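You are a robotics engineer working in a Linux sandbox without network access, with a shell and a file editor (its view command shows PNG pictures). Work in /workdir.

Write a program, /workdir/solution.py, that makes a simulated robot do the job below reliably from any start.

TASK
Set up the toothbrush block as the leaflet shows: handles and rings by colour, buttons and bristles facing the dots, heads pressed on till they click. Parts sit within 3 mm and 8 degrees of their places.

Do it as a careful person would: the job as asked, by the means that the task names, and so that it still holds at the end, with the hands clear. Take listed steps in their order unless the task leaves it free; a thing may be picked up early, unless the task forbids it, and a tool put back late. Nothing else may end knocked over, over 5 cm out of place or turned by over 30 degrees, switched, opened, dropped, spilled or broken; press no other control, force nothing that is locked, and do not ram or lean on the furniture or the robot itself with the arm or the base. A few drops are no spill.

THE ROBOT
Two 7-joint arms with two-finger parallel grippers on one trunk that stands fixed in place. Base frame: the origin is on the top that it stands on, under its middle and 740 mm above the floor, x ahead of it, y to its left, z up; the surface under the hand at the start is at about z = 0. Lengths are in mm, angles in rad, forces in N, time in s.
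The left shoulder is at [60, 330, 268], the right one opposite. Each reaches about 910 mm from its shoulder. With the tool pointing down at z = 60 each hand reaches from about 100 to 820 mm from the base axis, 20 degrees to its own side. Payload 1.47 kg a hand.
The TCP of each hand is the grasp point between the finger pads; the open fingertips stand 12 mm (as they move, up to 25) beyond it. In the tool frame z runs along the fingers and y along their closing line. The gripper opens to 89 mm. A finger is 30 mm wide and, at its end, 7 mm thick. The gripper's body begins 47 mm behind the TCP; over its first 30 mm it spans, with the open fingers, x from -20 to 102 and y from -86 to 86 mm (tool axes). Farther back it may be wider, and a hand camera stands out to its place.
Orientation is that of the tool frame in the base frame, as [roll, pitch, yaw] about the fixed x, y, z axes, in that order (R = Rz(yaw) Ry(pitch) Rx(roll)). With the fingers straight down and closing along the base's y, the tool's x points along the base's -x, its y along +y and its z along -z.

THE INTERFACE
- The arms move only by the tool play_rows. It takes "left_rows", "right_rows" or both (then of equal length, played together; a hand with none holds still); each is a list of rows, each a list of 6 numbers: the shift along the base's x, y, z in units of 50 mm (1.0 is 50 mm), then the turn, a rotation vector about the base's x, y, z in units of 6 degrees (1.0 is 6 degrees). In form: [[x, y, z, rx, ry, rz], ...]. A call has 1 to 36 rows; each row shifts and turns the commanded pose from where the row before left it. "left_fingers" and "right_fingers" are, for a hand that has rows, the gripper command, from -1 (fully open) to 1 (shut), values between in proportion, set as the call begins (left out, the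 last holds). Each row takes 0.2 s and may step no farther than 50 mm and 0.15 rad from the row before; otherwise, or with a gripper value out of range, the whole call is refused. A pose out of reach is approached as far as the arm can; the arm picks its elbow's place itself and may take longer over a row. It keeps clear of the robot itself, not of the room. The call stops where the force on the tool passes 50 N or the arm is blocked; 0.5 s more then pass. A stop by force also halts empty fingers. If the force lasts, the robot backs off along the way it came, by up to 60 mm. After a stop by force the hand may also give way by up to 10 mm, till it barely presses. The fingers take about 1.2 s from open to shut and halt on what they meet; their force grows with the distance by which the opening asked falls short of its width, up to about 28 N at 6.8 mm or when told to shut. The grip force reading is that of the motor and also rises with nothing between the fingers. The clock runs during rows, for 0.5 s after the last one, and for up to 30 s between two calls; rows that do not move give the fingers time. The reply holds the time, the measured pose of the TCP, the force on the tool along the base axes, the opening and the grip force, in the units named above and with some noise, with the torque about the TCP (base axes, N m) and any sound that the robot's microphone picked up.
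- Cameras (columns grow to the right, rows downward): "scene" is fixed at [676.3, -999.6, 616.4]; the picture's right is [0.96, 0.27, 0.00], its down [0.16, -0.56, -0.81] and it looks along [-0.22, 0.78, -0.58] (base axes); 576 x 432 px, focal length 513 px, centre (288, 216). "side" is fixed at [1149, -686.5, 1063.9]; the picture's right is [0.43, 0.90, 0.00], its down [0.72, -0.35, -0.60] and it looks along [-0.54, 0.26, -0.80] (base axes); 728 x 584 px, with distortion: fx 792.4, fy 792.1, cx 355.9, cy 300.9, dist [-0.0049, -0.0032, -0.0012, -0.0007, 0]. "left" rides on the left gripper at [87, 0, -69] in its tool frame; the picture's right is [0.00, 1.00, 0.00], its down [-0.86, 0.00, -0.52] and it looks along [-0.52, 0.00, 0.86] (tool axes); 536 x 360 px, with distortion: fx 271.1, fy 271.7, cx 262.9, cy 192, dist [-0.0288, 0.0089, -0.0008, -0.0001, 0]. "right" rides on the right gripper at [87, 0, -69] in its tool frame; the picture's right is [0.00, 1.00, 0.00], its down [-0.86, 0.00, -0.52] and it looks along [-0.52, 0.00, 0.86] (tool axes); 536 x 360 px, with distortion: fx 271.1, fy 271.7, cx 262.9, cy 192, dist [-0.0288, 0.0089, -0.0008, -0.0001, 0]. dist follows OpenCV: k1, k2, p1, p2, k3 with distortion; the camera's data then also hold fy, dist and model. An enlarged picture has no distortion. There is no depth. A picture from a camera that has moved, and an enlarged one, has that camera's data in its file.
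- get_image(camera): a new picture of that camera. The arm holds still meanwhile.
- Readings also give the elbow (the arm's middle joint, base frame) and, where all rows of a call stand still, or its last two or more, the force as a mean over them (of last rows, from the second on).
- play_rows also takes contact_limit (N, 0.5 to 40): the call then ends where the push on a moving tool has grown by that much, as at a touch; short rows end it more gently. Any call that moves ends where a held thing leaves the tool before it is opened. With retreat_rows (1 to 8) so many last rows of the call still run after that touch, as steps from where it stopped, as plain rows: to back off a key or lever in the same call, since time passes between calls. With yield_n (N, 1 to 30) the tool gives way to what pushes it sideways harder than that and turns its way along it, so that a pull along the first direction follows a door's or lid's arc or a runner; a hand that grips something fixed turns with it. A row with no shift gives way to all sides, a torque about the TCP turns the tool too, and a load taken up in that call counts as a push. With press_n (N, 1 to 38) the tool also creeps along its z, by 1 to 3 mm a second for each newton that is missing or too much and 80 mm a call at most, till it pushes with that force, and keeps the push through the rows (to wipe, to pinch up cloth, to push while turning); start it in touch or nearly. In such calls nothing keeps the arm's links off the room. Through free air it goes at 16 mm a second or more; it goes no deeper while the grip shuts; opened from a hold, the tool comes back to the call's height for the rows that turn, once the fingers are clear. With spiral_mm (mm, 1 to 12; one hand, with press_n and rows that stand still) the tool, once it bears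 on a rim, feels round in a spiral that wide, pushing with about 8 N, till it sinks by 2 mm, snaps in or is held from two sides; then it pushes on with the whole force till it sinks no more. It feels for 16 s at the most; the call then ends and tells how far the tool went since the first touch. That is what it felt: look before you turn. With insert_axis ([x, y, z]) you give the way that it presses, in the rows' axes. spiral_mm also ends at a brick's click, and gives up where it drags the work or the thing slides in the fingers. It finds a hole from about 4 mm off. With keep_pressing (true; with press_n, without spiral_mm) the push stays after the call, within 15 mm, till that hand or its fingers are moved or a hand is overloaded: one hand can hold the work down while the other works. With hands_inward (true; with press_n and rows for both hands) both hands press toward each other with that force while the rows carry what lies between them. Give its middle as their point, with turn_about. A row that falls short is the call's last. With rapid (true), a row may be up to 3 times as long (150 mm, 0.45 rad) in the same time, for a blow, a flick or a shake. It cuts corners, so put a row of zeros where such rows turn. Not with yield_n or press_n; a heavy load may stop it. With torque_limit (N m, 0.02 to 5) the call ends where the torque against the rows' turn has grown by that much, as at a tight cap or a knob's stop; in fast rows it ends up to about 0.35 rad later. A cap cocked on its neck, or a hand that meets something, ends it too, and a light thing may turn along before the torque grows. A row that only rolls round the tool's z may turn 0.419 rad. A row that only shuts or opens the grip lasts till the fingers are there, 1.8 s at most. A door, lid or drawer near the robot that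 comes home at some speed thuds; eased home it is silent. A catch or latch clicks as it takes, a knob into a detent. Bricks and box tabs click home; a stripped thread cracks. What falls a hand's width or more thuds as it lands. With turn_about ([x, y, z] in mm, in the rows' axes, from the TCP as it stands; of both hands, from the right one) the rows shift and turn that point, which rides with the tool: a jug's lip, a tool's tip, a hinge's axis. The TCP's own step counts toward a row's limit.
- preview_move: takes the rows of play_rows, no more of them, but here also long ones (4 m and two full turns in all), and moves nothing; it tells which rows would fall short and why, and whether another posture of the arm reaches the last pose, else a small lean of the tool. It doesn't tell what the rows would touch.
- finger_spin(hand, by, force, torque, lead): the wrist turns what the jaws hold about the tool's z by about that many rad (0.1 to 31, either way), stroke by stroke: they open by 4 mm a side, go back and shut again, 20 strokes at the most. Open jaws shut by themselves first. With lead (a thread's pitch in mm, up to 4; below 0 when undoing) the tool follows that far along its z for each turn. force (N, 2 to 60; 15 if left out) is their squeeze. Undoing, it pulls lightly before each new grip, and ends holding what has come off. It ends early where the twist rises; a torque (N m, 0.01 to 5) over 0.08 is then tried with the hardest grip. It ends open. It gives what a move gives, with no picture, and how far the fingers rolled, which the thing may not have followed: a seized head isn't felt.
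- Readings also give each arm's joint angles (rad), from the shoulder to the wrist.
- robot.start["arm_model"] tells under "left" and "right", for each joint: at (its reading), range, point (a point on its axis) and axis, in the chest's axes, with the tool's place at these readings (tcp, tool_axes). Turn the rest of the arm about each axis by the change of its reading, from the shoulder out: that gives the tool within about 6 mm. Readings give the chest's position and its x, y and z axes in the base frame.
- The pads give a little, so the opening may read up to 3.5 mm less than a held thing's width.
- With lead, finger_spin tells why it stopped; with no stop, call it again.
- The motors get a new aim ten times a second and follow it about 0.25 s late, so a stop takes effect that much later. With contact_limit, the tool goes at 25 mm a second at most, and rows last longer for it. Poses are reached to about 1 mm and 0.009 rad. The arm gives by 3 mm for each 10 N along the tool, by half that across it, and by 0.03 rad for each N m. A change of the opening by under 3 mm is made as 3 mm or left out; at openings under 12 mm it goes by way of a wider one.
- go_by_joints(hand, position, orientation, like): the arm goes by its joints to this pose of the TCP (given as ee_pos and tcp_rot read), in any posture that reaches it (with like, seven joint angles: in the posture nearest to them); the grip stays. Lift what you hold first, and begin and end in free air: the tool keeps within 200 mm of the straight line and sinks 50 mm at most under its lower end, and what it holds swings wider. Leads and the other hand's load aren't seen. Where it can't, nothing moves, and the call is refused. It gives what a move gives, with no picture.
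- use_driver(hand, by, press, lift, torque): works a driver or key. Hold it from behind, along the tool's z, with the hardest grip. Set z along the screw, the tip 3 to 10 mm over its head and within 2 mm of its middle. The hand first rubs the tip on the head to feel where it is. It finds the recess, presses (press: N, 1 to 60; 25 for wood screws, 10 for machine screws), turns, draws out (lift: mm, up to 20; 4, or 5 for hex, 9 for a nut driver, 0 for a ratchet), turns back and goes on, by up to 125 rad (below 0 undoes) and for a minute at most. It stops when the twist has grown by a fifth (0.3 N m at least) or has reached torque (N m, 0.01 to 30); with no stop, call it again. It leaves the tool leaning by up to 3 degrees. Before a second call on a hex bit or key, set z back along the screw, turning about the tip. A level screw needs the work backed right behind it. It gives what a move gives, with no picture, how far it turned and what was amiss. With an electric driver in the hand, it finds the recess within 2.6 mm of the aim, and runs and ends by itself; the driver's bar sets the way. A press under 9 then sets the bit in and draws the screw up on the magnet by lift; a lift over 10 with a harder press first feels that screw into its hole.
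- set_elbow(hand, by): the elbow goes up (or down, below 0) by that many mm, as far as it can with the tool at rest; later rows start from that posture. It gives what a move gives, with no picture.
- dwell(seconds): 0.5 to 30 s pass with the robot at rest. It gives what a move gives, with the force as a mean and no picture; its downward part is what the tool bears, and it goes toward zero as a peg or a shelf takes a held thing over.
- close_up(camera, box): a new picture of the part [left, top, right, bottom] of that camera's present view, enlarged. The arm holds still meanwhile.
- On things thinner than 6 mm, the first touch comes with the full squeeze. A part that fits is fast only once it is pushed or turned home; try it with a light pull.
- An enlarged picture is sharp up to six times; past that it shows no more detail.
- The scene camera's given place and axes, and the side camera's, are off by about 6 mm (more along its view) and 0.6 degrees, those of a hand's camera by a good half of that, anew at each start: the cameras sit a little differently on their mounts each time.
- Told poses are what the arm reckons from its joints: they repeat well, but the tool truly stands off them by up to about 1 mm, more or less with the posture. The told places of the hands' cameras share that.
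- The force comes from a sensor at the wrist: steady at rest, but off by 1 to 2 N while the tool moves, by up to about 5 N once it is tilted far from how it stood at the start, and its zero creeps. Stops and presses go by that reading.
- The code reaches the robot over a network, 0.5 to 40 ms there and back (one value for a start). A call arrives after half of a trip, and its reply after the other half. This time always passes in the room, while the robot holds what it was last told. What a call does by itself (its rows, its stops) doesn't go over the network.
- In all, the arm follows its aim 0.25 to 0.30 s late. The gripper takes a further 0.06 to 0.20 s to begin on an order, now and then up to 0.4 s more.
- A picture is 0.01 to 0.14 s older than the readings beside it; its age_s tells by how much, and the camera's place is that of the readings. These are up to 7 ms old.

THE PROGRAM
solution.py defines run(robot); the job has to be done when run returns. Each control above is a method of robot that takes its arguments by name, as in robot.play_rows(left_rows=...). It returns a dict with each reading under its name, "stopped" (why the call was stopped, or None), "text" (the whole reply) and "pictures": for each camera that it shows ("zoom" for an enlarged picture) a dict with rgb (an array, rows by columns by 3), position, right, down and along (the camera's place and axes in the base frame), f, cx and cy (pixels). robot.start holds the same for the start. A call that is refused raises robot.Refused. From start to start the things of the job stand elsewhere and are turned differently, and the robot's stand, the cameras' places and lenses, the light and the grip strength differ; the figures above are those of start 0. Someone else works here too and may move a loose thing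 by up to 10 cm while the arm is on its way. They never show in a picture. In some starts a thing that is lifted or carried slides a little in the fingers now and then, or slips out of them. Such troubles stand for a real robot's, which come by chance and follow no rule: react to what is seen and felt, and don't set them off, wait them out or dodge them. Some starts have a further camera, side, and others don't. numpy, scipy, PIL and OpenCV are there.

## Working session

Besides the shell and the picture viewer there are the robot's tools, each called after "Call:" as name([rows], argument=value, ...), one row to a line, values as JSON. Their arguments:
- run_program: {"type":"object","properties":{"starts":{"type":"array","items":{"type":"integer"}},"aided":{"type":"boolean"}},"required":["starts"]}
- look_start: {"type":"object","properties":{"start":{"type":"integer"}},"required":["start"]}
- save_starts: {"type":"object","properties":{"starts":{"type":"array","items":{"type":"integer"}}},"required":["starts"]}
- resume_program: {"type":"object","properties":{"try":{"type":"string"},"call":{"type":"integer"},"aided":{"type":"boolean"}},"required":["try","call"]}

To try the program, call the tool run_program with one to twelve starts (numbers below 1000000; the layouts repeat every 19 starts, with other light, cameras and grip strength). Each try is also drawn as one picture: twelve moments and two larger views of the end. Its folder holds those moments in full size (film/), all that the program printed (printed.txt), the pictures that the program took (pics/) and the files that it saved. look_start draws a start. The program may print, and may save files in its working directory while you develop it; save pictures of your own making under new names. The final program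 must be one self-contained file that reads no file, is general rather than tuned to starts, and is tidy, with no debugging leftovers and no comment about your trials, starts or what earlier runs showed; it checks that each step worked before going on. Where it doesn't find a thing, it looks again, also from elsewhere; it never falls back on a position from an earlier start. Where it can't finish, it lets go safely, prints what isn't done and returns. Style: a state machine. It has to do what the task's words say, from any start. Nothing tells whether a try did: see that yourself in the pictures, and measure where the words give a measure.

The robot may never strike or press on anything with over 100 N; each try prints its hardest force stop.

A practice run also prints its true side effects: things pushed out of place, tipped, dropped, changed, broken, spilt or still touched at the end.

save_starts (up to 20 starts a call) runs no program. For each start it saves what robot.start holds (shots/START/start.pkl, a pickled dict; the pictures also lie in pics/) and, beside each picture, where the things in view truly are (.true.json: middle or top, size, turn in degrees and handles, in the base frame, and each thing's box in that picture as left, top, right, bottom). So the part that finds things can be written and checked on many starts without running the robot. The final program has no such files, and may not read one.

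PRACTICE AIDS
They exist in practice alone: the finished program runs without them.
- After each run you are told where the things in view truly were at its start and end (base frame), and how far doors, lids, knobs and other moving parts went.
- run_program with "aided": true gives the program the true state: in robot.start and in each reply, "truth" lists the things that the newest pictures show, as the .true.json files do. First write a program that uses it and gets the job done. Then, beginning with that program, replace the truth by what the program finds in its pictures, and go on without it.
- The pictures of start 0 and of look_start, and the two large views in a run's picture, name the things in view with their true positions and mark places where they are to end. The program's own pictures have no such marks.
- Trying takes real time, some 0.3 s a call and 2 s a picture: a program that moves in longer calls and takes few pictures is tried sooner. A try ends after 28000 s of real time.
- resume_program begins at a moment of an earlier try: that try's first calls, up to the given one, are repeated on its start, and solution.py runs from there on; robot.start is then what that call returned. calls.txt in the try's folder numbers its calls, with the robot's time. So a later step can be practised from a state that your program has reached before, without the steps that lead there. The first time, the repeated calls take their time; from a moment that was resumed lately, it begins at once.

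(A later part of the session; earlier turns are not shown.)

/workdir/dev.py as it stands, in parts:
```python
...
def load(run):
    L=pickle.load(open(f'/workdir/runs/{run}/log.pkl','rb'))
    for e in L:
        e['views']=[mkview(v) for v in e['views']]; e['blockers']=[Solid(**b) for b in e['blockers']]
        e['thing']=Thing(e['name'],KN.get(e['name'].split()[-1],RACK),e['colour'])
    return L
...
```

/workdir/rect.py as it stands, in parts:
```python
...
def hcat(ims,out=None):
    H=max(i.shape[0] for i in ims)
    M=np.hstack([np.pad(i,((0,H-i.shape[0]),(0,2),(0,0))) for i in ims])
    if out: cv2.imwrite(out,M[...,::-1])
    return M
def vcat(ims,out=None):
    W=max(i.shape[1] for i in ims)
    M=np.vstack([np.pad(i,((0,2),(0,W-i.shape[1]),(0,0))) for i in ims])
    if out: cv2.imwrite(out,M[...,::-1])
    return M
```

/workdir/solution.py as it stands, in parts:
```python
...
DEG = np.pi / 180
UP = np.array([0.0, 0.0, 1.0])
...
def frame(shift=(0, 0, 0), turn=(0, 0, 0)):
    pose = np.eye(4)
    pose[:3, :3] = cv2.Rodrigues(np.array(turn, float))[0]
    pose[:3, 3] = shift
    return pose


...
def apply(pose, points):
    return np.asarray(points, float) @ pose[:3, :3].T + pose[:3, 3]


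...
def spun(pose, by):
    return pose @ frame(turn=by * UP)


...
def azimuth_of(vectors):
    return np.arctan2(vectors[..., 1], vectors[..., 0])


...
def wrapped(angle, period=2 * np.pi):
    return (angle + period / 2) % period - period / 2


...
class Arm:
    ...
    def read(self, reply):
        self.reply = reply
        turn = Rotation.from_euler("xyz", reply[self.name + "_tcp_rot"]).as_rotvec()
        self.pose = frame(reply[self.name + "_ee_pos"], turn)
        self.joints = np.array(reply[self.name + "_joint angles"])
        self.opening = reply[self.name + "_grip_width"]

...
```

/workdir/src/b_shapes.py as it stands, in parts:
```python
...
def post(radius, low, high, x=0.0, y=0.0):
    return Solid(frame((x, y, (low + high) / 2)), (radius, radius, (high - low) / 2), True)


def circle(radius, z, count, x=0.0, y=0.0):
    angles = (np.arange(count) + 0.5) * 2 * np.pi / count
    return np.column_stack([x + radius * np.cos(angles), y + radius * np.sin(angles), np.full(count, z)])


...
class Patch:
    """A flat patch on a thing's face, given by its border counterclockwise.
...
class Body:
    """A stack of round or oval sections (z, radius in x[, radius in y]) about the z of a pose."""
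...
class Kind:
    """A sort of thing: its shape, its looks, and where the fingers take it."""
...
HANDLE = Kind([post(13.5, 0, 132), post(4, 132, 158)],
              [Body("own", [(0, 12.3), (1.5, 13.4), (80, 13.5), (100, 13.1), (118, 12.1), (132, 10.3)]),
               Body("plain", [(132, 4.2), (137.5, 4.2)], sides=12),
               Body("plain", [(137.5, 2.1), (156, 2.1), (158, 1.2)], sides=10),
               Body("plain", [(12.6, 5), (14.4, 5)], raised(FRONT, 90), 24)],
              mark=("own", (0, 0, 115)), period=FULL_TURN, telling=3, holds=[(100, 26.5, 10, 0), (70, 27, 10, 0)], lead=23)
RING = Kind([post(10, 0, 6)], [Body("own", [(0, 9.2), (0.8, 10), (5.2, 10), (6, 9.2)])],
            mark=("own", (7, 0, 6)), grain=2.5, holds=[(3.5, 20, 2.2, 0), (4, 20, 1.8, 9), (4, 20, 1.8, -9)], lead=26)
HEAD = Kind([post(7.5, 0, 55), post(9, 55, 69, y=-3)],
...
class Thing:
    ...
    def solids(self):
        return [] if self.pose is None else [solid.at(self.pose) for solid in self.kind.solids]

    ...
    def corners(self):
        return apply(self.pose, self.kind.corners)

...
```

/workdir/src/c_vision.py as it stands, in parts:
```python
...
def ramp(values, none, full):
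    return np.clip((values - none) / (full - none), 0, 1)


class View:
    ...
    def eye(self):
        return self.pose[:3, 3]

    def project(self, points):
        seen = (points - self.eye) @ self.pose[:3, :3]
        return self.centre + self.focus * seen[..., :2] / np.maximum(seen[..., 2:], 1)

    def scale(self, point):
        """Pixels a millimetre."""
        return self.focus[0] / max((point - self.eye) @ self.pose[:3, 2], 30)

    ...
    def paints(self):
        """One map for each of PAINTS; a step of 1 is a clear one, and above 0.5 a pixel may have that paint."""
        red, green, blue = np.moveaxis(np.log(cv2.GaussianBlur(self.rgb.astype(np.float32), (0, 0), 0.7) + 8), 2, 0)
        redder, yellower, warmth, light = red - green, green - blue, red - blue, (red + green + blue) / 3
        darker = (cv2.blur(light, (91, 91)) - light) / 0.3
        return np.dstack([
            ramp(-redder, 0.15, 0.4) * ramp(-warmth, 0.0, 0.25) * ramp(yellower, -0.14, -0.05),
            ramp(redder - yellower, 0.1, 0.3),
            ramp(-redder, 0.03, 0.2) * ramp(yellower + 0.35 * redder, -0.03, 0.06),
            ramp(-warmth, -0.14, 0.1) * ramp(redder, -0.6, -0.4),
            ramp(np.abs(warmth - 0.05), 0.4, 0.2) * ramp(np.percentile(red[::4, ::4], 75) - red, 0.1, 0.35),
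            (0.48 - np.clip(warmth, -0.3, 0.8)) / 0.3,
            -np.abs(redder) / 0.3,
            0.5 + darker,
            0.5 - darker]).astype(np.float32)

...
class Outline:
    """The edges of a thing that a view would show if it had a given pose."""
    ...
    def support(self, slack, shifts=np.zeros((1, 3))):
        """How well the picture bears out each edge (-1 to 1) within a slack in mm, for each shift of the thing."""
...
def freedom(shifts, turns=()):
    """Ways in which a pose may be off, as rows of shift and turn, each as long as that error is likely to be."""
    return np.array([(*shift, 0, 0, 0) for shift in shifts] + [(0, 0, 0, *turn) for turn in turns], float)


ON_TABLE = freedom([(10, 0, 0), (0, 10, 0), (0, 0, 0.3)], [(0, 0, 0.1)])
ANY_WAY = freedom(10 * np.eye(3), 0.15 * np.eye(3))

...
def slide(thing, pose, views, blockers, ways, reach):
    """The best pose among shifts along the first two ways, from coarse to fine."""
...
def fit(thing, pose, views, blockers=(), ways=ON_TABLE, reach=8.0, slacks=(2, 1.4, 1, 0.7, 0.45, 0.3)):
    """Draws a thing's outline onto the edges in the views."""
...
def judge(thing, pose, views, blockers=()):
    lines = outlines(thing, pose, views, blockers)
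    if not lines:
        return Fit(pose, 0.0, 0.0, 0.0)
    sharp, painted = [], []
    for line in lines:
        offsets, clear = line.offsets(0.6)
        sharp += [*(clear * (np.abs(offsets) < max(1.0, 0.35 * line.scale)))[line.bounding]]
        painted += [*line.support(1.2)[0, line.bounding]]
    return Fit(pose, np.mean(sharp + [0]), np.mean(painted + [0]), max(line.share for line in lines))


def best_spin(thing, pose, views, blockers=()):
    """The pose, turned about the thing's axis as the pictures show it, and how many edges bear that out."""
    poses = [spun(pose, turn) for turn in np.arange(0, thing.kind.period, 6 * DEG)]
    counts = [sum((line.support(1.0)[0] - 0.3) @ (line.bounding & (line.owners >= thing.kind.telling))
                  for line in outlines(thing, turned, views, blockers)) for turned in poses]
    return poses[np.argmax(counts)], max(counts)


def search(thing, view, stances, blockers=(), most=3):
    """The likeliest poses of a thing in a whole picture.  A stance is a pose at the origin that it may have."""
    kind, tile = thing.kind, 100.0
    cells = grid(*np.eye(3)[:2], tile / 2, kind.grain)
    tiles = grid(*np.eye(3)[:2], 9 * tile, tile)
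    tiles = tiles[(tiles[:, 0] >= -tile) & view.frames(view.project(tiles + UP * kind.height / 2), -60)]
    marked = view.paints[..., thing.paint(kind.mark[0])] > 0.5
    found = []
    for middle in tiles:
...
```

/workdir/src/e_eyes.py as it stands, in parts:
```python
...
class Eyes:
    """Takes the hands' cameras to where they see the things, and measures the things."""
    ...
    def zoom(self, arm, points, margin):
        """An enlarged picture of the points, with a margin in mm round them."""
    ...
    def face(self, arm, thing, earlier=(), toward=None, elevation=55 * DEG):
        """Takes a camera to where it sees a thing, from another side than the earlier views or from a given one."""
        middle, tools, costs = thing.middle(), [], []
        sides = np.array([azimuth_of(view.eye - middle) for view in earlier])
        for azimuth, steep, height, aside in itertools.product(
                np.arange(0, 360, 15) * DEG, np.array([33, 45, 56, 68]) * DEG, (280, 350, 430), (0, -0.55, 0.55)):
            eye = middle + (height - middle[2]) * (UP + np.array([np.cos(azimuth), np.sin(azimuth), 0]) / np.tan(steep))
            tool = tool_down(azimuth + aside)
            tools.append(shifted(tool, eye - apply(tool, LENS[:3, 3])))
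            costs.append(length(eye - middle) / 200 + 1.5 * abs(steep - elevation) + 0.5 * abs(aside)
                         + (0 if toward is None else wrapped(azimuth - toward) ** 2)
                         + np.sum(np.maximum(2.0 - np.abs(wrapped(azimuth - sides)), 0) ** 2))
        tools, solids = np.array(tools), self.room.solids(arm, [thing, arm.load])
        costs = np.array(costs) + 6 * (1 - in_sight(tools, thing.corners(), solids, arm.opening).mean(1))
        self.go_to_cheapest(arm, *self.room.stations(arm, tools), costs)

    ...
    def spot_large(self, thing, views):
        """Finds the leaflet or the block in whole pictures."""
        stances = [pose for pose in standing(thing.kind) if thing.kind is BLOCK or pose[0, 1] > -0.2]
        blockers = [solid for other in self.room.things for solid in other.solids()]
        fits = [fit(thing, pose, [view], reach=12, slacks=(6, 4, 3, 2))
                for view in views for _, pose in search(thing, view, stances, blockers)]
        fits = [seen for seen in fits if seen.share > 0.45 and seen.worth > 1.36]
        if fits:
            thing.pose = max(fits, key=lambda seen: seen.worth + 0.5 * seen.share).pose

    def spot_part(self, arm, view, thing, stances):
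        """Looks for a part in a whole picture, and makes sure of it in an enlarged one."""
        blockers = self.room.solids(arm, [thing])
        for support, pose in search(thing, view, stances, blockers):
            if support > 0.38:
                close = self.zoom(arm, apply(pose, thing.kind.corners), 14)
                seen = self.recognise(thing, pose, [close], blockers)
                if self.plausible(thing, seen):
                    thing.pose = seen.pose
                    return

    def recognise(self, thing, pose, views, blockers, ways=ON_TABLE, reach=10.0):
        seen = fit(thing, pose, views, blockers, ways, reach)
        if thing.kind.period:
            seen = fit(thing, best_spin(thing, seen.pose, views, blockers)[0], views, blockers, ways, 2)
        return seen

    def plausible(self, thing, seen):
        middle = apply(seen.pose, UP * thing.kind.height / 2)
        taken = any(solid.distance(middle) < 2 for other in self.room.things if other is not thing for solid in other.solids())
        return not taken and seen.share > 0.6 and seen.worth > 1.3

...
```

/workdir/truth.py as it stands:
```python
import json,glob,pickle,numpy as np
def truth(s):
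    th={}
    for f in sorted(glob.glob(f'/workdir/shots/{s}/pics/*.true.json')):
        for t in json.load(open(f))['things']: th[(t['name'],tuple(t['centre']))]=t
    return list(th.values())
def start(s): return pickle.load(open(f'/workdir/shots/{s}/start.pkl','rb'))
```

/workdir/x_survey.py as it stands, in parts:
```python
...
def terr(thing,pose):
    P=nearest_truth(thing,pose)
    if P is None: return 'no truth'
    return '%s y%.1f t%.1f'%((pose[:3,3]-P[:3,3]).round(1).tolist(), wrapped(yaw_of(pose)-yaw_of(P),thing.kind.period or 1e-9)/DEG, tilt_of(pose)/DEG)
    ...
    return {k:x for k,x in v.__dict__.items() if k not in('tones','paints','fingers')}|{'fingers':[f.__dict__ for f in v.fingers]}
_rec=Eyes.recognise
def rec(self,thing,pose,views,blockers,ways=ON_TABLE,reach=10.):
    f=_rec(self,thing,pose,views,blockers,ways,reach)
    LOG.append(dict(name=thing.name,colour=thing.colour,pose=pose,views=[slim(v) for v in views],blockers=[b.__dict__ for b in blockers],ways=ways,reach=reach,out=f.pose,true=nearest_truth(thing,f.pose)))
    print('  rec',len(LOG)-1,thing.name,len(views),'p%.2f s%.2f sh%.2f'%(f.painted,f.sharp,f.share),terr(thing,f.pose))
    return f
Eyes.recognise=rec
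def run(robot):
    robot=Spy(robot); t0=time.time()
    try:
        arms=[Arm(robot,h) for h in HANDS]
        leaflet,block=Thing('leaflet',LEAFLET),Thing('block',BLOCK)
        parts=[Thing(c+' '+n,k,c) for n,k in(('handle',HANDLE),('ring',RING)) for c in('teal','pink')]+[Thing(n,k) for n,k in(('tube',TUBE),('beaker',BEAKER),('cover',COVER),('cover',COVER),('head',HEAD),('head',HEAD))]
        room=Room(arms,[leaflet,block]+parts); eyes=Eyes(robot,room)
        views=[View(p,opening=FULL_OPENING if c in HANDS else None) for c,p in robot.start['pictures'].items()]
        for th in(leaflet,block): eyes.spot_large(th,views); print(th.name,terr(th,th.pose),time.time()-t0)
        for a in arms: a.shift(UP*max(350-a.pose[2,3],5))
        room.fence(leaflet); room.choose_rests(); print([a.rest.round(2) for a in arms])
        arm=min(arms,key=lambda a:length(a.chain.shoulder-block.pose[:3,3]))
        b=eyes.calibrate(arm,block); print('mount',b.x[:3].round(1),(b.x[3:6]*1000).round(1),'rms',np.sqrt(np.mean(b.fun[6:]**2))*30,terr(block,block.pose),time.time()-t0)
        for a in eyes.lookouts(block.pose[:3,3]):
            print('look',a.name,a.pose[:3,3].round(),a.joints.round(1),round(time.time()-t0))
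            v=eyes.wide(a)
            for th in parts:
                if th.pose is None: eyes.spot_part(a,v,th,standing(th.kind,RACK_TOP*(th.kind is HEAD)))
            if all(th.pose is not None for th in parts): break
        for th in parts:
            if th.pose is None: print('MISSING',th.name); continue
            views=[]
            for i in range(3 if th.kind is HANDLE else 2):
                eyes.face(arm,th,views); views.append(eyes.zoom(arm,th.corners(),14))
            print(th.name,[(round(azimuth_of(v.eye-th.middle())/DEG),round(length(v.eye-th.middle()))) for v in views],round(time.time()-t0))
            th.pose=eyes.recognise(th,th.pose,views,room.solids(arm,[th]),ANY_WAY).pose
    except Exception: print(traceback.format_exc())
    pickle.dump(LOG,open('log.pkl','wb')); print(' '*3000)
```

View /workdir/pics/m.png

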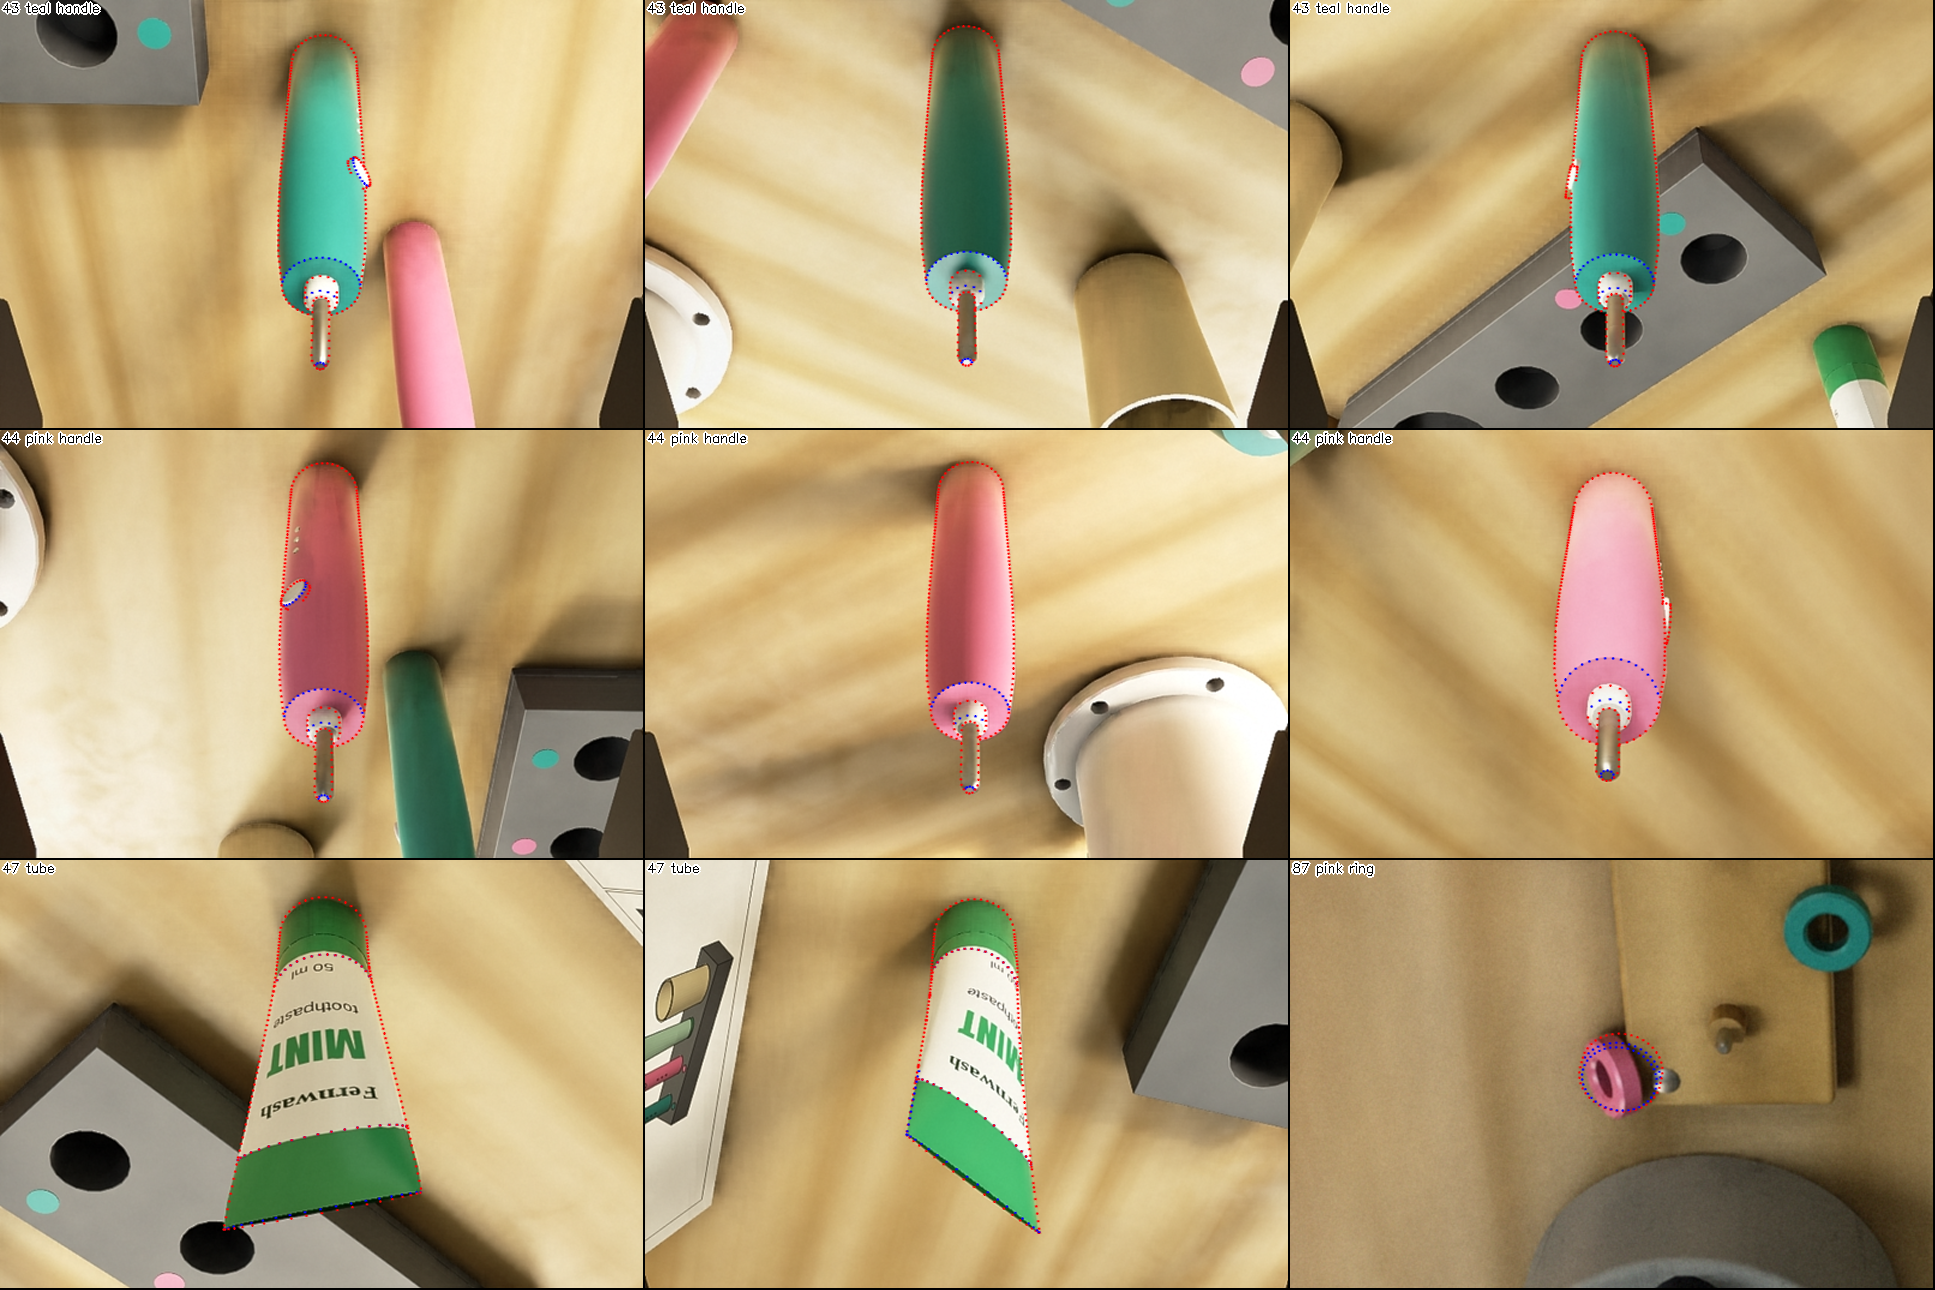

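```bash
cd /workdir; python3 - <<'E'
s=open('src/b_shapes.py').read()
s=s.replace('''RING = Kind([post(10, 0, 6)], [Body("own", [(0, 9.2), (0.8, 10), (5.2, 10), (6, 9.2)])],''','''RING = Kind([post(10, 0, 6)],
            [Body("own", [(0, 9.2), (0.8, 10), (5.2, 10), (6, 9.2)]), Patch("dark", circle(5, 6, 16))],''')
open('src/b_shapes.py','w').write(s)
s=open('src/c_vision.py').read()
old=s[s.index('def best_spin'):s.index('def search(')]
new='''def best_attitude(thing, poses, views, blockers=()):
    """The one of the poses that the telling pieces bear out best, and by how many edges."""
    jitter = np.vstack([np.zeros(3), circle(1, 0, 6)])
    counts = [sum(((line.support(1.0, jitter) - 0.3) @ (line.bounding & (line.owners >= thing.kind.telling))).mean()
                  for line in outlines(thing, pose, views, blockers)) for pose in poses]
    return poses[np.argmax(counts)], max(counts)


def attitudes(kind, pose):
    """Poses of a part that a coarse look cannot tell from this one."""
    if kind is RING:
        middle = frame(apply(pose, UP * kind.height / 2))
        tips = [np.zeros(3)] + [tip for tilt in range(18, 91, 18) for tip in circle(tilt * DEG, 0, 6 + tilt // 6)]
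        return [middle @ frame(turn=tip) @ frame(-UP * kind.height / 2) for tip in tips]
    return [spun(pose, turn) for turn in np.arange(0, kind.period or DEG, 8 * DEG)]


def recognise(thing, pose, views, blockers=(), ways=ON_TABLE, reach=10.0):
    """Fits a part whose turn about its axis, or for a ring whose tilt, is not yet known."""
    first = fit(thing, pose, views, blockers, ways, reach)
    turned = best_attitude(thing, attitudes(thing.kind, first.pose), views, blockers)[0]
    second = fit(thing, turned, views, blockers, ways, 3)
    return first if thing.kind is RING and first.worth > second.worth - 0.05 else second


'''
s=s.replace(old,new)
s=s.replace('''ramp(-redder, 0.15, 0.4) * ramp(-warmth, 0.0, 0.25) * ramp(yellower, -0.14, -0.05),''','''ramp(-redder, -0.05, 0.3) * ramp(yellower + 0.5 * redder, 0.4, 0.15) * ramp(yellower, -0.1, -0.02),''')
s=s.replace('''        painted += [*line.support(1.2)[0, line.bounding]]''','''        painted += [*np.maximum(line.support(1.0), line.support(2.6))[0, line.bounding]]''')
s=s.replace('''ANY_WAY = ''','''TIPPING = freedom([(10, 0, 0), (0, 10, 0), (0, 0, 0.3)], 0.1 * np.eye(3))
ANY_WAY = ''')
open('src/c_vision.py','w').write(s)
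s=open('src/e_eyes.py').read()
old=s[s.index('    def recognise'):s.index('    def plausible')]
new='''    def measure(self, arm, thing):
        """Measures a part from two sides, and a handle also from the side of its button."""
        blockers, views = self.room.solids(arm, [thing]), []
        self.face(arm, thing)
        views.append(self.zoom(arm, thing.corners(), 20))
        seen = recognise(thing, thing.pose, views, blockers, TIPPING, 18)
        thing.pose = seen.pose
        self.face(arm, thing, views)
        views.append(self.zoom(arm, thing.corners(), 20))
        sight = thing.middle() - views[0].eye
        thing.pose = slide(thing, thing.pose, views, blockers, freedom([sight, np.cross(sight, UP)]), 20)
        seen = recognise(thing, thing.pose, views, blockers, ANY_WAY, 2)
        while thing.kind is HANDLE and len(views) < 5:
            front = azimuth_of(-seen.pose[:3, 1])
            if any(abs(wrapped(azimuth_of(view.eye - thing.middle()) - front)) < 35 * DEG for view in views):
                break
            self.face(arm, thing, toward=front, elevation=40 * DEG)
            views.append(self.zoom(arm, apply(seen.pose, [(0, 0, 60), (0, 0, 158)]), 18))
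            seen = recognise(thing, seen.pose, views, blockers, ANY_WAY, 0)
        thing.pose = seen.pose

'''
s=s.replace(old,new)
s=s.replace("seen = self.recognise(thing, pose, [close], blockers)","seen = recognise(thing, pose, [close], blockers, TIPPING if thing.kind is RING else ON_TABLE)")
s=s.replace("seen.worth > 1.3\n","seen.worth > 1.2\n")
s=s.replace("else wrapped(azimuth - toward) ** 2","else 3 * wrapped(azimuth - toward) ** 2")
open('src/e_eyes.py','w').write(s)
s=open('x_survey.py').read()
s=s.replace('''_rec=Eyes.recognise
def rec(self,thing''','''_rec=recognise
def recognise(thing''').replace("_rec(self,thing","_rec(thing").replace("Eyes.recognise=rec\n","")
old=s[s.index("            views=[]\n"):s.index("    except Exception")]
s=s.replace(old,"            print('measure',th.name,round(time.time()-t0)); eyes.measure(arm,th); print('FINAL',th.name,terr(th,th.pose))\n")
open('x_survey.py','w').write(s)
E
cat src/[a-y]_*.py x_survey.py > solution.py; python3 -c "import solution"
```

```text
(no output)
```

Call:
run_program(starts=[7,1,2,10,12,23], aided=true)

```text
start 7: the program ran to its end; ended at 222 s after 133 calls; force stops 0; side effects: none; picture: runs/011_start7/film.png
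truly, at the start (base frame, mm): toothbrush block middle [306.0, 354.0, 15.0], turned 163.0 degrees; teal toothbrush handle middle [458.0, 477.0, 79.0], turned -99.0 degrees; teal marker ring middle [110.0, 61.0, 13.0], turned -131.0 degrees; brush cover middle [20.0, 189.0, 18.0], turned -1.0 degrees; pink toothbrush handle middle [500.0, 430.0, 79.0], turned -141.0 degrees; pink marker ring middle [42.0, 69.0, 9.0], turned -9.0 degrees; brush cover middle [314.0, -2.0, 18.0], turned 70.0 degrees; rinsing beaker middle [166.0, 241.0, 43.0], turned 147.0 degrees; mint toothpaste tube middle [360.0, 531.0, 65.0], turned 128.0 degrees; brush head middle [180.0, 167.0, 44.0], turned -165.0 degrees; brush head middle [144.0, 131.0, 44.0], turned -100.0 degrees; leaflet middle [594.0, 185.0, 133.0], turned -144.0 degrees
truly, at the end (base frame, mm): toothbrush block middle [306.0, 354.0, 15.0], turned 163.0 degrees; teal toothbrush handle middle [458.0, 477.0, 79.0], turned -99.0 degrees; teal marker ring middle [110.0, 61.0, 13.0], turned -131.0 degrees; brush cover middle [20.0, 189.0, 18.0], turned -1.0 degrees; pink toothbrush handle middle [500.0, 430.0, 79.0], turned -141.0 degrees; pink marker ring middle [42.0, 69.0, 9.0], turned -9.0 degrees; brush cover middle [314.0, -2.0, 18.0], turned 70.0 degrees; rinsing beaker middle [166.0, 241.0, 43.0], turned 147.0 degrees; mint toothpaste tube middle [360.0, 531.0, 65.0], turned 128.0 degrees; brush head middle [180.0, 167.0, 44.0], turned -165.0 degrees; brush head middle [144.0, 131.0, 44.0], turned -100.0 degrees

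start 1: the program ran to its end; ended at 164 s after 89 calls; force stops 0; side effects: none; picture: runs/011_start1/film.png
truly, at the start (base frame, mm): toothbrush block middle [262.0, 82.0, 15.0], turned -129.0 degrees; teal toothbrush handle middle [165.0, 242.0, 79.0], turned -33.0 degrees; teal marker ring middle [83.0, -179.0, 3.0], turned -155.0 degrees; brush cover middle [390.0, -181.0, 18.0], turned -14.0 degrees; pink toothbrush handle middle [308.0, 378.0, 79.0], turned -91.0 degrees; pink marker ring middle [143.0, -188.0, 3.0], turned 36.0 degrees; brush cover middle [243.0, -425.0, 18.0], turned -105.0 degrees; rinsing beaker middle [310.0, -330.0, 43.0], turned -100.0 degrees; mint toothpaste tube middle [259.0, 316.0, 65.0], turned 90.0 degrees; brush head middle [209.0, -155.0, 44.0], turned -120.0 degrees; brush head middle [209.0, -206.0, 44.0], turned -55.0 degrees; leaflet middle [558.0, 59.0, 133.0], turned -92.0 degrees
truly, at the end (base frame, mm): toothbrush block middle [262.0, 82.0, 15.0], turned -129.0 degrees; teal toothbrush handle middle [165.0, 242.0, 79.0], turned -33.0 degrees; teal marker ring middle [83.0, -179.0, 3.0], turned -155.0 degrees; brush cover middle [390.0, -181.0, 18.0], turned -14.0 degrees; pink toothbrush handle middle [308.0, 378.0, 79.0], turned -91.0 degrees; pink marker ring middle [143.0, -188.0, 3.0], turned 36.0 degrees; brush cover middle [243.0, -425.0, 18.0], turned -105.0 degrees; rinsing beaker middle [310.0, -330.0, 43.0], turned -100.0 degrees; mint toothpaste tube middle [259.0, 316.0, 65.0], turned 90.0 degrees; brush head middle [209.0, -155.0, 44.0], turned -120.0 degrees; brush head middle [209.0, -206.0, 44.0], turned -55.0 degrees; leaflet middle [558.0, 59.0, 133.0], turned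 -92.0 degrees

start 2: the program ran to its end; ended at 168 s after 93 calls; force stops 0; side effects: none; picture: runs/011_start2/film.png
truly, at the start (base frame, mm): toothbrush block middle [343.0, -192.0, 15.0], turned -180.0 degrees; teal toothbrush handle middle [98.0, -128.0, 79.0], turned -3.0 degrees; teal marker ring middle [533.0, -468.0, 13.0], turned 27.0 degrees; brush cover middle [570.0, -228.0, 18.0], turned 7.0 degrees; pink toothbrush handle middle [109.0, 20.0, 79.0], turned -82.0 degrees; pink marker ring middle [564.0, -369.0, 3.0], turned -98.0 degrees; brush cover middle [477.0, -497.0, 18.0], turned -110.0 degrees; rinsing beaker middle [321.0, -454.0, 43.0], turned -107.0 degrees; mint toothpaste tube middle [188.0, -105.0, 65.0], turned 91.0 degrees; brush head middle [434.0, -350.0, 44.0], turned -75.0 degrees; brush head middle [470.0, -386.0, 44.0], turned -10.0 degrees; leaflet middle [577.0, 20.0, 133.0], turned -54.0 degrees
truly, at the end (base frame, mm): toothbrush block middle [343.0, -192.0, 15.0], turned -180.0 degrees; teal toothbrush handle middle [98.0, -128.0, 79.0], turned -3.0 degrees; teal marker ring middle [533.0, -468.0, 13.0], turned 27.0 degrees; brush cover middle [570.0, -228.0, 18.0], turned 7.0 degrees; pink toothbrush handle middle [109.0, 20.0, 79.0], turned -82.0 degrees; pink marker ring middle [564.0, -369.0, 3.0], turned -98.0 degrees; brush cover middle [477.0, -497.0, 18.0], turned -110.0 degrees; rinsing beaker middle [321.0, -454.0, 43.0], turned -107.0 degrees; mint toothpaste tube middle [188.0, -105.0, 65.0], turned 91.0 degrees; brush head middle [434.0, -350.0, 44.0], turned -75.0 degrees; brush head middle [470.0, -386.0, 44.0], turned -10.0 degrees

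start 10: the program ran to its end; ended at 164 s after 90 calls; force stops 0; side effects: none; picture: runs/011_start10/film.png
truly, at the start (base frame, mm): toothbrush block middle [397.0, -308.0, 15.0], turned -3.0 degrees; teal toothbrush handle middle [194.0, -132.0, 79.0], turned -44.0 degrees; teal marker ring middle [577.0, -473.0, 13.0], turned -41.0 degrees; brush cover middle [526.0, -551.0, 18.0], turned 57.0 degrees; pink toothbrush handle middle [103.0, -102.0, 79.0], turned -89.0 degrees; pink marker ring middle [584.0, -625.0, 3.0], turned -52.0 degrees; brush cover middle [789.0, -516.0, 18.0], turned 98.0 degrees; rinsing beaker middle [692.0, -497.0, 43.0], turned 35.0 degrees; mint toothpaste tube middle [396.0, -77.0, 65.0], turned -98.0 degrees; brush head middle [505.0, -421.0, 44.0], turned -75.0 degrees; brush head middle [541.0, -457.0, 44.0], turned -10.0 degrees; leaflet middle [612.0, -60.0, 133.0], turned -50.0 degrees
truly, at the end (base frame, mm): toothbrush block middle [397.0, -308.0, 15.0], turned -3.0 degrees; teal toothbrush handle middle [194.0, -132.0, 79.0], turned -44.0 degrees; teal marker ring middle [577.0, -473.0, 13.0], turned -41.0 degrees; brush cover middle [526.0, -551.0, 18.0], turned 57.0 degrees; pink toothbrush handle middle [103.0, -102.0, 79.0], turned -89.0 degrees; pink marker ring middle [584.0, -625.0, 3.0], turned -52.0 degrees; brush cover middle [789.0, -516.0, 18.0], turned 98.0 degrees; rinsing beaker middle [692.0, -497.0, 43.0], turned 35.0 degrees; mint toothpaste tube middle [396.0, -77.0, 65.0], turned -98.0 degrees; brush head middle [505.0, -421.0, 44.0], turned -75.0 degrees; brush head middle [541.0, -457.0, 44.0], turned -10.0 degrees

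start 12: the program ran to its end; ended at 152 s after 83 calls; force stops 0; side effects: none; picture: runs/011_start12/film.png
truly, at the start (base frame, mm): toothbrush block middle [352.0, -176.0, 15.0], turned -110.0 degrees; teal toothbrush handle middle [177.0, -137.0, 79.0], turned -28.0 degrees; teal marker ring middle [391.0, -420.0, 3.0], turned 25.0 degrees; brush cover middle [552.0, -240.0, 18.0], turned -154.0 degrees; pink toothbrush handle middle [125.0, 20.0, 79.0], turned -84.0 degrees; pink marker ring middle [598.0, -481.0, 13.0], turned -154.0 degrees; brush cover middle [285.0, -352.0, 18.0], turned -150.0 degrees; rinsing beaker middle [757.0, -433.0, 43.0], turned 54.0 degrees; mint toothpaste tube middle [112.0, -50.0, 65.0], turned -50.0 degrees; brush head middle [470.0, -385.0, 44.0], turned -75.0 degrees; brush head middle [506.0, -421.0, 44.0], turned -10.0 degrees; leaflet middle [584.0, 14.0, 133.0], turned -47.0 degrees
truly, at the end (base frame, mm): toothbrush block middle [352.0, -176.0, 15.0], turned -110.0 degrees; teal toothbrush handle middle [177.0, -137.0, 79.0], turned -28.0 degrees; teal marker ring middle [391.0, -420.0, 3.0], turned 25.0 degrees; brush cover middle [552.0, -240.0, 18.0], turned -154.0 degrees; pink toothbrush handle middle [125.0, 20.0, 79.0], turned -84.0 degrees; pink marker ring middle [598.0, -481.0, 13.0], turned -154.0 degrees; brush cover middle [285.0, -352.0, 18.0], turned -150.0 degrees; rinsing beaker middle [757.0, -433.0, 43.0], turned 54.0 degrees; mint toothpaste tube middle [112.0, -50.0, 65.0], turned -50.0 degrees; brush head middle [470.0, -385.0, 44.0], turned -75.0 degrees; brush head middle [506.0, -421.0, 44.0], turned -10.0 degrees; leaflet middle [584.0, 14.0, 133.0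], turned -47.0 degrees

start 23: the program ran to its end; ended at 169 s after 92 calls; force stops 0; side effects: none; picture: runs/011_start23/film.png
truly, at the start (base frame, mm): toothbrush block middle [348.0, 162.0, 15.0], turned 167.0 degrees; teal toothbrush handle middle [421.0, 325.0, 79.0], turned -98.0 degrees; teal marker ring middle [70.0, 189.0, 3.0], turned 128.0 degrees; brush cover middle [184.0, -7.0, 18.0], turned -149.0 degrees; pink toothbrush handle middle [526.0, 268.0, 79.0], turned -159.0 degrees; pink marker ring middle [121.0, -45.0, 3.0], turned -65.0 degrees; brush cover middle [281.0, -11.0, 18.0], turned 94.0 degrees; rinsing beaker middle [108.0, -129.0, 43.0], turned 15.0 degrees; mint toothpaste tube middle [300.0, 428.0, 65.0], turned 30.0 degrees; brush head middle [180.0, 96.0, 44.0], turned -165.0 degrees; brush head middle [144.0, 60.0, 44.0], turned -100.0 degrees; leaflet middle [555.0, -2.0, 133.0], turned -137.0 degrees
truly, at the end (base frame, mm): toothbrush block middle [348.0, 162.0, 15.0], turned 167.0 degrees; teal toothbrush handle middle [421.0, 325.0, 79.0], turned -98.0 degrees; teal marker ring middle [70.0, 189.0, 3.0], turned 128.0 degrees; brush cover middle [184.0, -7.0, 18.0], turned -149.0 degrees; pink toothbrush handle middle [526.0, 268.0, 79.0], turned -159.0 degrees; pink marker ring middle [121.0, -45.0, 3.0], turned -65.0 degrees; brush cover middle [281.0, -11.0, 18.0], turned 94.0 degrees; rinsing beaker middle [108.0, -129.0, 43.0], turned 15.0 degrees; mint toothpaste tube middle [300.0, 428.0, 65.0], turned 30.0 degrees; brush head middle [180.0, 96.0, 44.0], turned -165.0 degrees; brush head middle [144.0, 60.0, 44.0], turned -100.0 degrees; leaflet middle [555.0, -2.0, 133.0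], turned -137.0 degrees
```

```bash
cd /workdir; for r in runs/011_*; do echo $r; grep -E 'FINAL|MISS|mount|Error|Setb' $r/printed.txt | sed 's/FINAL //; s/, / /g; s/y-\?0.0 //' | paste -sd'|' ; done; python3 - <<'E'
import re,glob,collections
D=collections.defaultdict(list)
for f in glob.glob('runs/011_*/printed.txt'):
    for l in open(f):
        m=re.match(r'  rec (\d+) (.*) (\d) p(\S+) s(\S+) sh(\S+) \[(.*)\]',l)
        if m:
            e=max(abs(float(x)) for x in m[7].split(','))
            D[m[2].split()[-1],min(int(m[3]),2),e<16].append((round(float(m[4])+float(m[5]),2),float(m[6])))
for k in sorted(D): print(k,len(D[k]),sorted(D[k],reverse=not k[2])[:7])
E
```

```text
runs/011_start1
mount [-0.1 -0.3  4. ] [-0.  -3.4 -0. ] rms 0.17334560538058952 [-0.0 -0.6 0.0] y0.1 t0.0 92.504638671875|teal handle [0.3 -0.4 0.3] y3.9 t0.3|pink handle [-0.5 -0.7 0.3] y-0.9 t0.1|teal ring [-1.1 -0.9 -0.5] t3.0|pink ring [-0.4 -0.8 0.1] t1.8|tube [-0.1 -1.0 1.3] y0.2 t0.2|beaker [-0.3 -0.4 1.3] t0.1|cover [-0.4 -0.8 0.6] t0.5|cover [0.8 -2.7 1.0] t1.4|head [0.1 -0.3 0.6] y-1.0 t0.4|head [-0.1 -0.2 0.7] y-0.7 t0.4
runs/011_start10
mount [-1.3 -4.   2.4] [ 1.3 -0.  -1. ] rms 0.1708683212435202 [-0.2 -0.1 0.0] y0.3 t0.0 112.90474700927734|teal handle [0.6 0.5 0.4] y3.0 t0.1|pink handle [-0.2 -0.6 0.6] y-3.1 t0.2|teal ring [-0.3 -0.1 -0.1] t3.1|pink ring [-0.7 0.4 -0.1] t2.1|tube [-0.2 0.1 0.5] y-0.5 t0.2|beaker [0.2 0.4 0.5] t0.3|cover [-0.4 0.4 0.3] t0.3|cover [0.5 -0.6 0.8] t1.0|head [-0.3 0.5 0.2] y0.9 t0.4|head [0.0 0.5 0.4] y-0.6 t0.3
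runs/011_start12
mount [-3.3 -0.9  2.2] [-1.2 -3.7 -3.4] rms 0.12298442972373923 [0.4 -0.8 0.0] y-0.3 t0.0 102.97556591033936|teal handle [0.5 -0.7 0.1] y-1.4 t0.2|pink handle [0.3 -0.6 0.3] y1.1 t0.1|teal ring [-1.3 -0.4 -0.1] t2.4|pink ring [-1.5 -0.6 -0.3] t3.6|tube [0.3 -0.3 0.6] y-0.5 t0.1|beaker [-0.3 -1.5 -0.2] t0.1|cover [-0.5 -0.9 0.5] t0.5|cover [-0.2 0.6 0.5] t0.4|head [-0.9 -1.1 0.0] y-0.1 t0.4|head [-1.4 -1.0 -0.1] t0.6
runs/011_start2
mount [-0.2 -0.2 -8.9] [-1.1  0.8  1.8] rms 0.20314991524562775 [0.2 -0.1 0.0] y0.1 t0.0 101.83114767074585|teal handle [-0.0 0.2 0.0] y2.3 t0.2|pink handle [-0.6 0.6 -0.0] y-1.2 t0.1|teal ring [-0.4 0.5 0.3] t2.6|pink ring [0.3 0.5 0.5] t1.5|tube [-0.9 0.9 0.9] y-0.9 t0.6|beaker [0.8 0.2 0.3] t0.3|cover [-0.5 1.2 0.9] t0.3|cover [0.3 1.0 0.5] t0.9|head [0.6 0.6 -0.2] y-0.4 t0.3|head [0.2 0.5 0.0] y1.6 t0.3
runs/011_start23
mount [-2.1 -1.5 -0.5] [ 1.3  0.4 -0.1] rms 0.19715759653517578 [0.5 -0.1 0.0] y0.2 t0.0 110.2227430343628|teal handle [0.7 0.4 -0.3] y-3.0 t0.4|pink handle [0.4 0.5 -0.2] y1.1 t0.2|teal ring [0.3 0.2 0.0] t4.9|pink ring [1.1 -0.7 0.4] t4.1|tube [1.4 -0.4 0.2] y-0.3 t0.5|beaker [0.2 -1.1 0.7] t0.2|cover [0.8 -0.1 -0.1] t1.0|cover [1.1 -0.7 -0.0] t1.4|head [1.0 0.1 -0.4] y0.5 t0.6|head [0.9 -0.0 -0.4] y-2.9 t0.3
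runs/011_start7
mount [ 0.8 -1.1 -4.3] [-1.4 -0.8  0.7] rms 0.20925657687810048 [0.3 0.2 0.0] y-0.1 t0.0 94.09423470497131|teal handle [0.8 0.7 0.7] y-3.3 t0.1|pink handle [0.7 0.3 0.4] y-1.6 t0.0|teal ring [-0.1 -0.6 -0.4] t2.8|pink ring [5.3 -1.7 8.3] t66.0|tube [0.3 -0.9 0.7] y0.1 t0.6|beaker [0.4 -0.5 0.1] t0.2|cover [-0.5 -0.4 0.2] t0.3|cover [-0.7 -0.5 -0.3] t0.1|head [0.3 -0.0 -0.4] y2.3 t0.5|head [-0.1 -0.7 0.0] y1.0 t0.4
('beaker', 1, False) 1 [(0.51, 0.88)]
('beaker', 1, True) 12 [(1.32, 1.0), (1.4, 0.82), (1.47, 1.0), (1.53, 1.0), (1.65, 1.0), (1.66, 0.76), (1.69, 1.0)]
('beaker', 2, True) 6 [(1.43, 1.0), (1.51, 1.0), (1.66, 1.0), (1.68, 1.0), (1.69, 1.0), (1.72, 1.0)]
('cover', 1, False) 2 [(0.82, 0.66), (0.8, 0.62)]
('cover', 1, True) 26 [(1.28, 1.0), (1.38, 1.0), (1.42, 1.0), (1.48, 1.0), (1.5, 1.0), (1.55, 1.0), (1.57, 1.0)]
('cover', 2, True) 12 [(1.48, 1.0), (1.48, 1.0), (1.52, 1.0), (1.54, 1.0), (1.55, 1.0), (1.56, 1.0), (1.56, 1.0)]
('handle', 1, False) 1 [(0.72, 0.66)]
('handle', 1, True) 25 [(1.25, 0.72), (1.3, 1.0), (1.31, 1.0), (1.33, 0.94), (1.34, 1.0), (1.35, 1.0), (1.41, 1.0)]
('handle', 2, True) 20 [(1.38, 1.0), (1.39, 1.0), (1.4, 1.0), (1.4, 1.0), (1.42, 1.0), (1.44, 1.0), (1.45, 1.0)]
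('head', 1, False) 24 [(1.22, 0.44), (1.11, 0.35), (1.05, 0.62), (1.03, 0.38), (1.01, 0.68), (0.97, 0.71), (0.92, 0.72)]
('head', 1, True) 24 [(1.1, 1.0), (1.11, 1.0), (1.25, 1.0), (1.25, 1.0), (1.27, 1.0), (1.35, 1.0), (1.35, 1.0)]
('head', 2, True) 12 [(1.39, 1.0), (1.4, 1.0), (1.42, 1.0), (1.46, 1.0), (1.47, 1.0), (1.5, 1.0), (1.51, 1.0)]
('ring', 1, False) 4 [(1.67, 0.61), (1.58, 0.38), (1.56, 0.45), (1.46, 0.5)]
('ring', 1, True) 29 [(0.81, 1.0), (0.85, 1.0), (0.98, 1.0), (1.0, 1.0), (1.2, 1.0), (1.43, 1.0), (1.51, 1.0)]
('ring', 2, True) 12 [(1.37, 1.0), (1.65, 1.0), (1.68, 1.0), (1.7, 1.0), (1.71, 1.0), (1.73, 1.0), (1.76, 1.0)]
('tube', 1, False) 4 [(1.0, 0.76), (0.7, 0.89), (0.57, 0.65), (0.5, 1.0)]
('tube', 1, True) 14 [(1.05, 0.96), (1.14, 1.0), (1.23, 1.0), (1.33, 1.0), (1.37, 1.0), (1.38, 1.0), (1.4, 1.0)]
('tube', 2, True) 6 [(1.19, 1.0), (1.3, 1.0), (1.36, 1.0), (1.37, 1.0), (1.4, 1.0), (1.44, 1.0)]
```

```bash
cd /workdir; cat >> dev.py <<'E'
def finals(L): return [i for i,e in enumerate(L) if len(e['views'])>1 and (i+1==len(L) or len(L[i+1]['views'])==1)]
def crop(e,v,P,c,r,px=380,txt=''):
    p=v.project(apply(P,c)); R=r*v.scale(apply(P,c)); sc=px/2/R
    M=np.array([[sc,0,px/2-p[0]*sc],[0,sc,px/2-p[1]*sc]]); im=cv2.warpAffine(v.rgb,M,(px,px),flags=cv2.INTER_CUBIC)
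    o=Outline(e['thing'],P,v,())
    for q,b in zip(o.pixels,o.bounding): cv2.circle(im,tuple((((q-p)*sc+px/2)*8).round().astype(int).tolist()),6,(255,0,0) if b else (0,0,255),-1,cv2.LINE_AA,3)
    cv2.putText(im,txt,(2,12),0,.42,(0,0,0),1); return im
E
python3 - <<'E'
from dev import *
rows=[]
for r in('011_start7','011_start1','011_start23'):
    L=load(r); F=finals(L); ims=[]
    for k,c,rad,vi in((0,(0,-14,88),18,-1),(2,(0,0,3),14,0),(3,(0,0,3),20,1),(7,(0,0,18),28,1),(9,(0,-3,62),13,0)):
        e=L[F[k]]; ims.append(crop(e,e['views'][vi],e['out'],c,rad))
    rows.append(hcat(ims))
vcat(rows,'pics/m.png')
E
```

```text
(no output)
```

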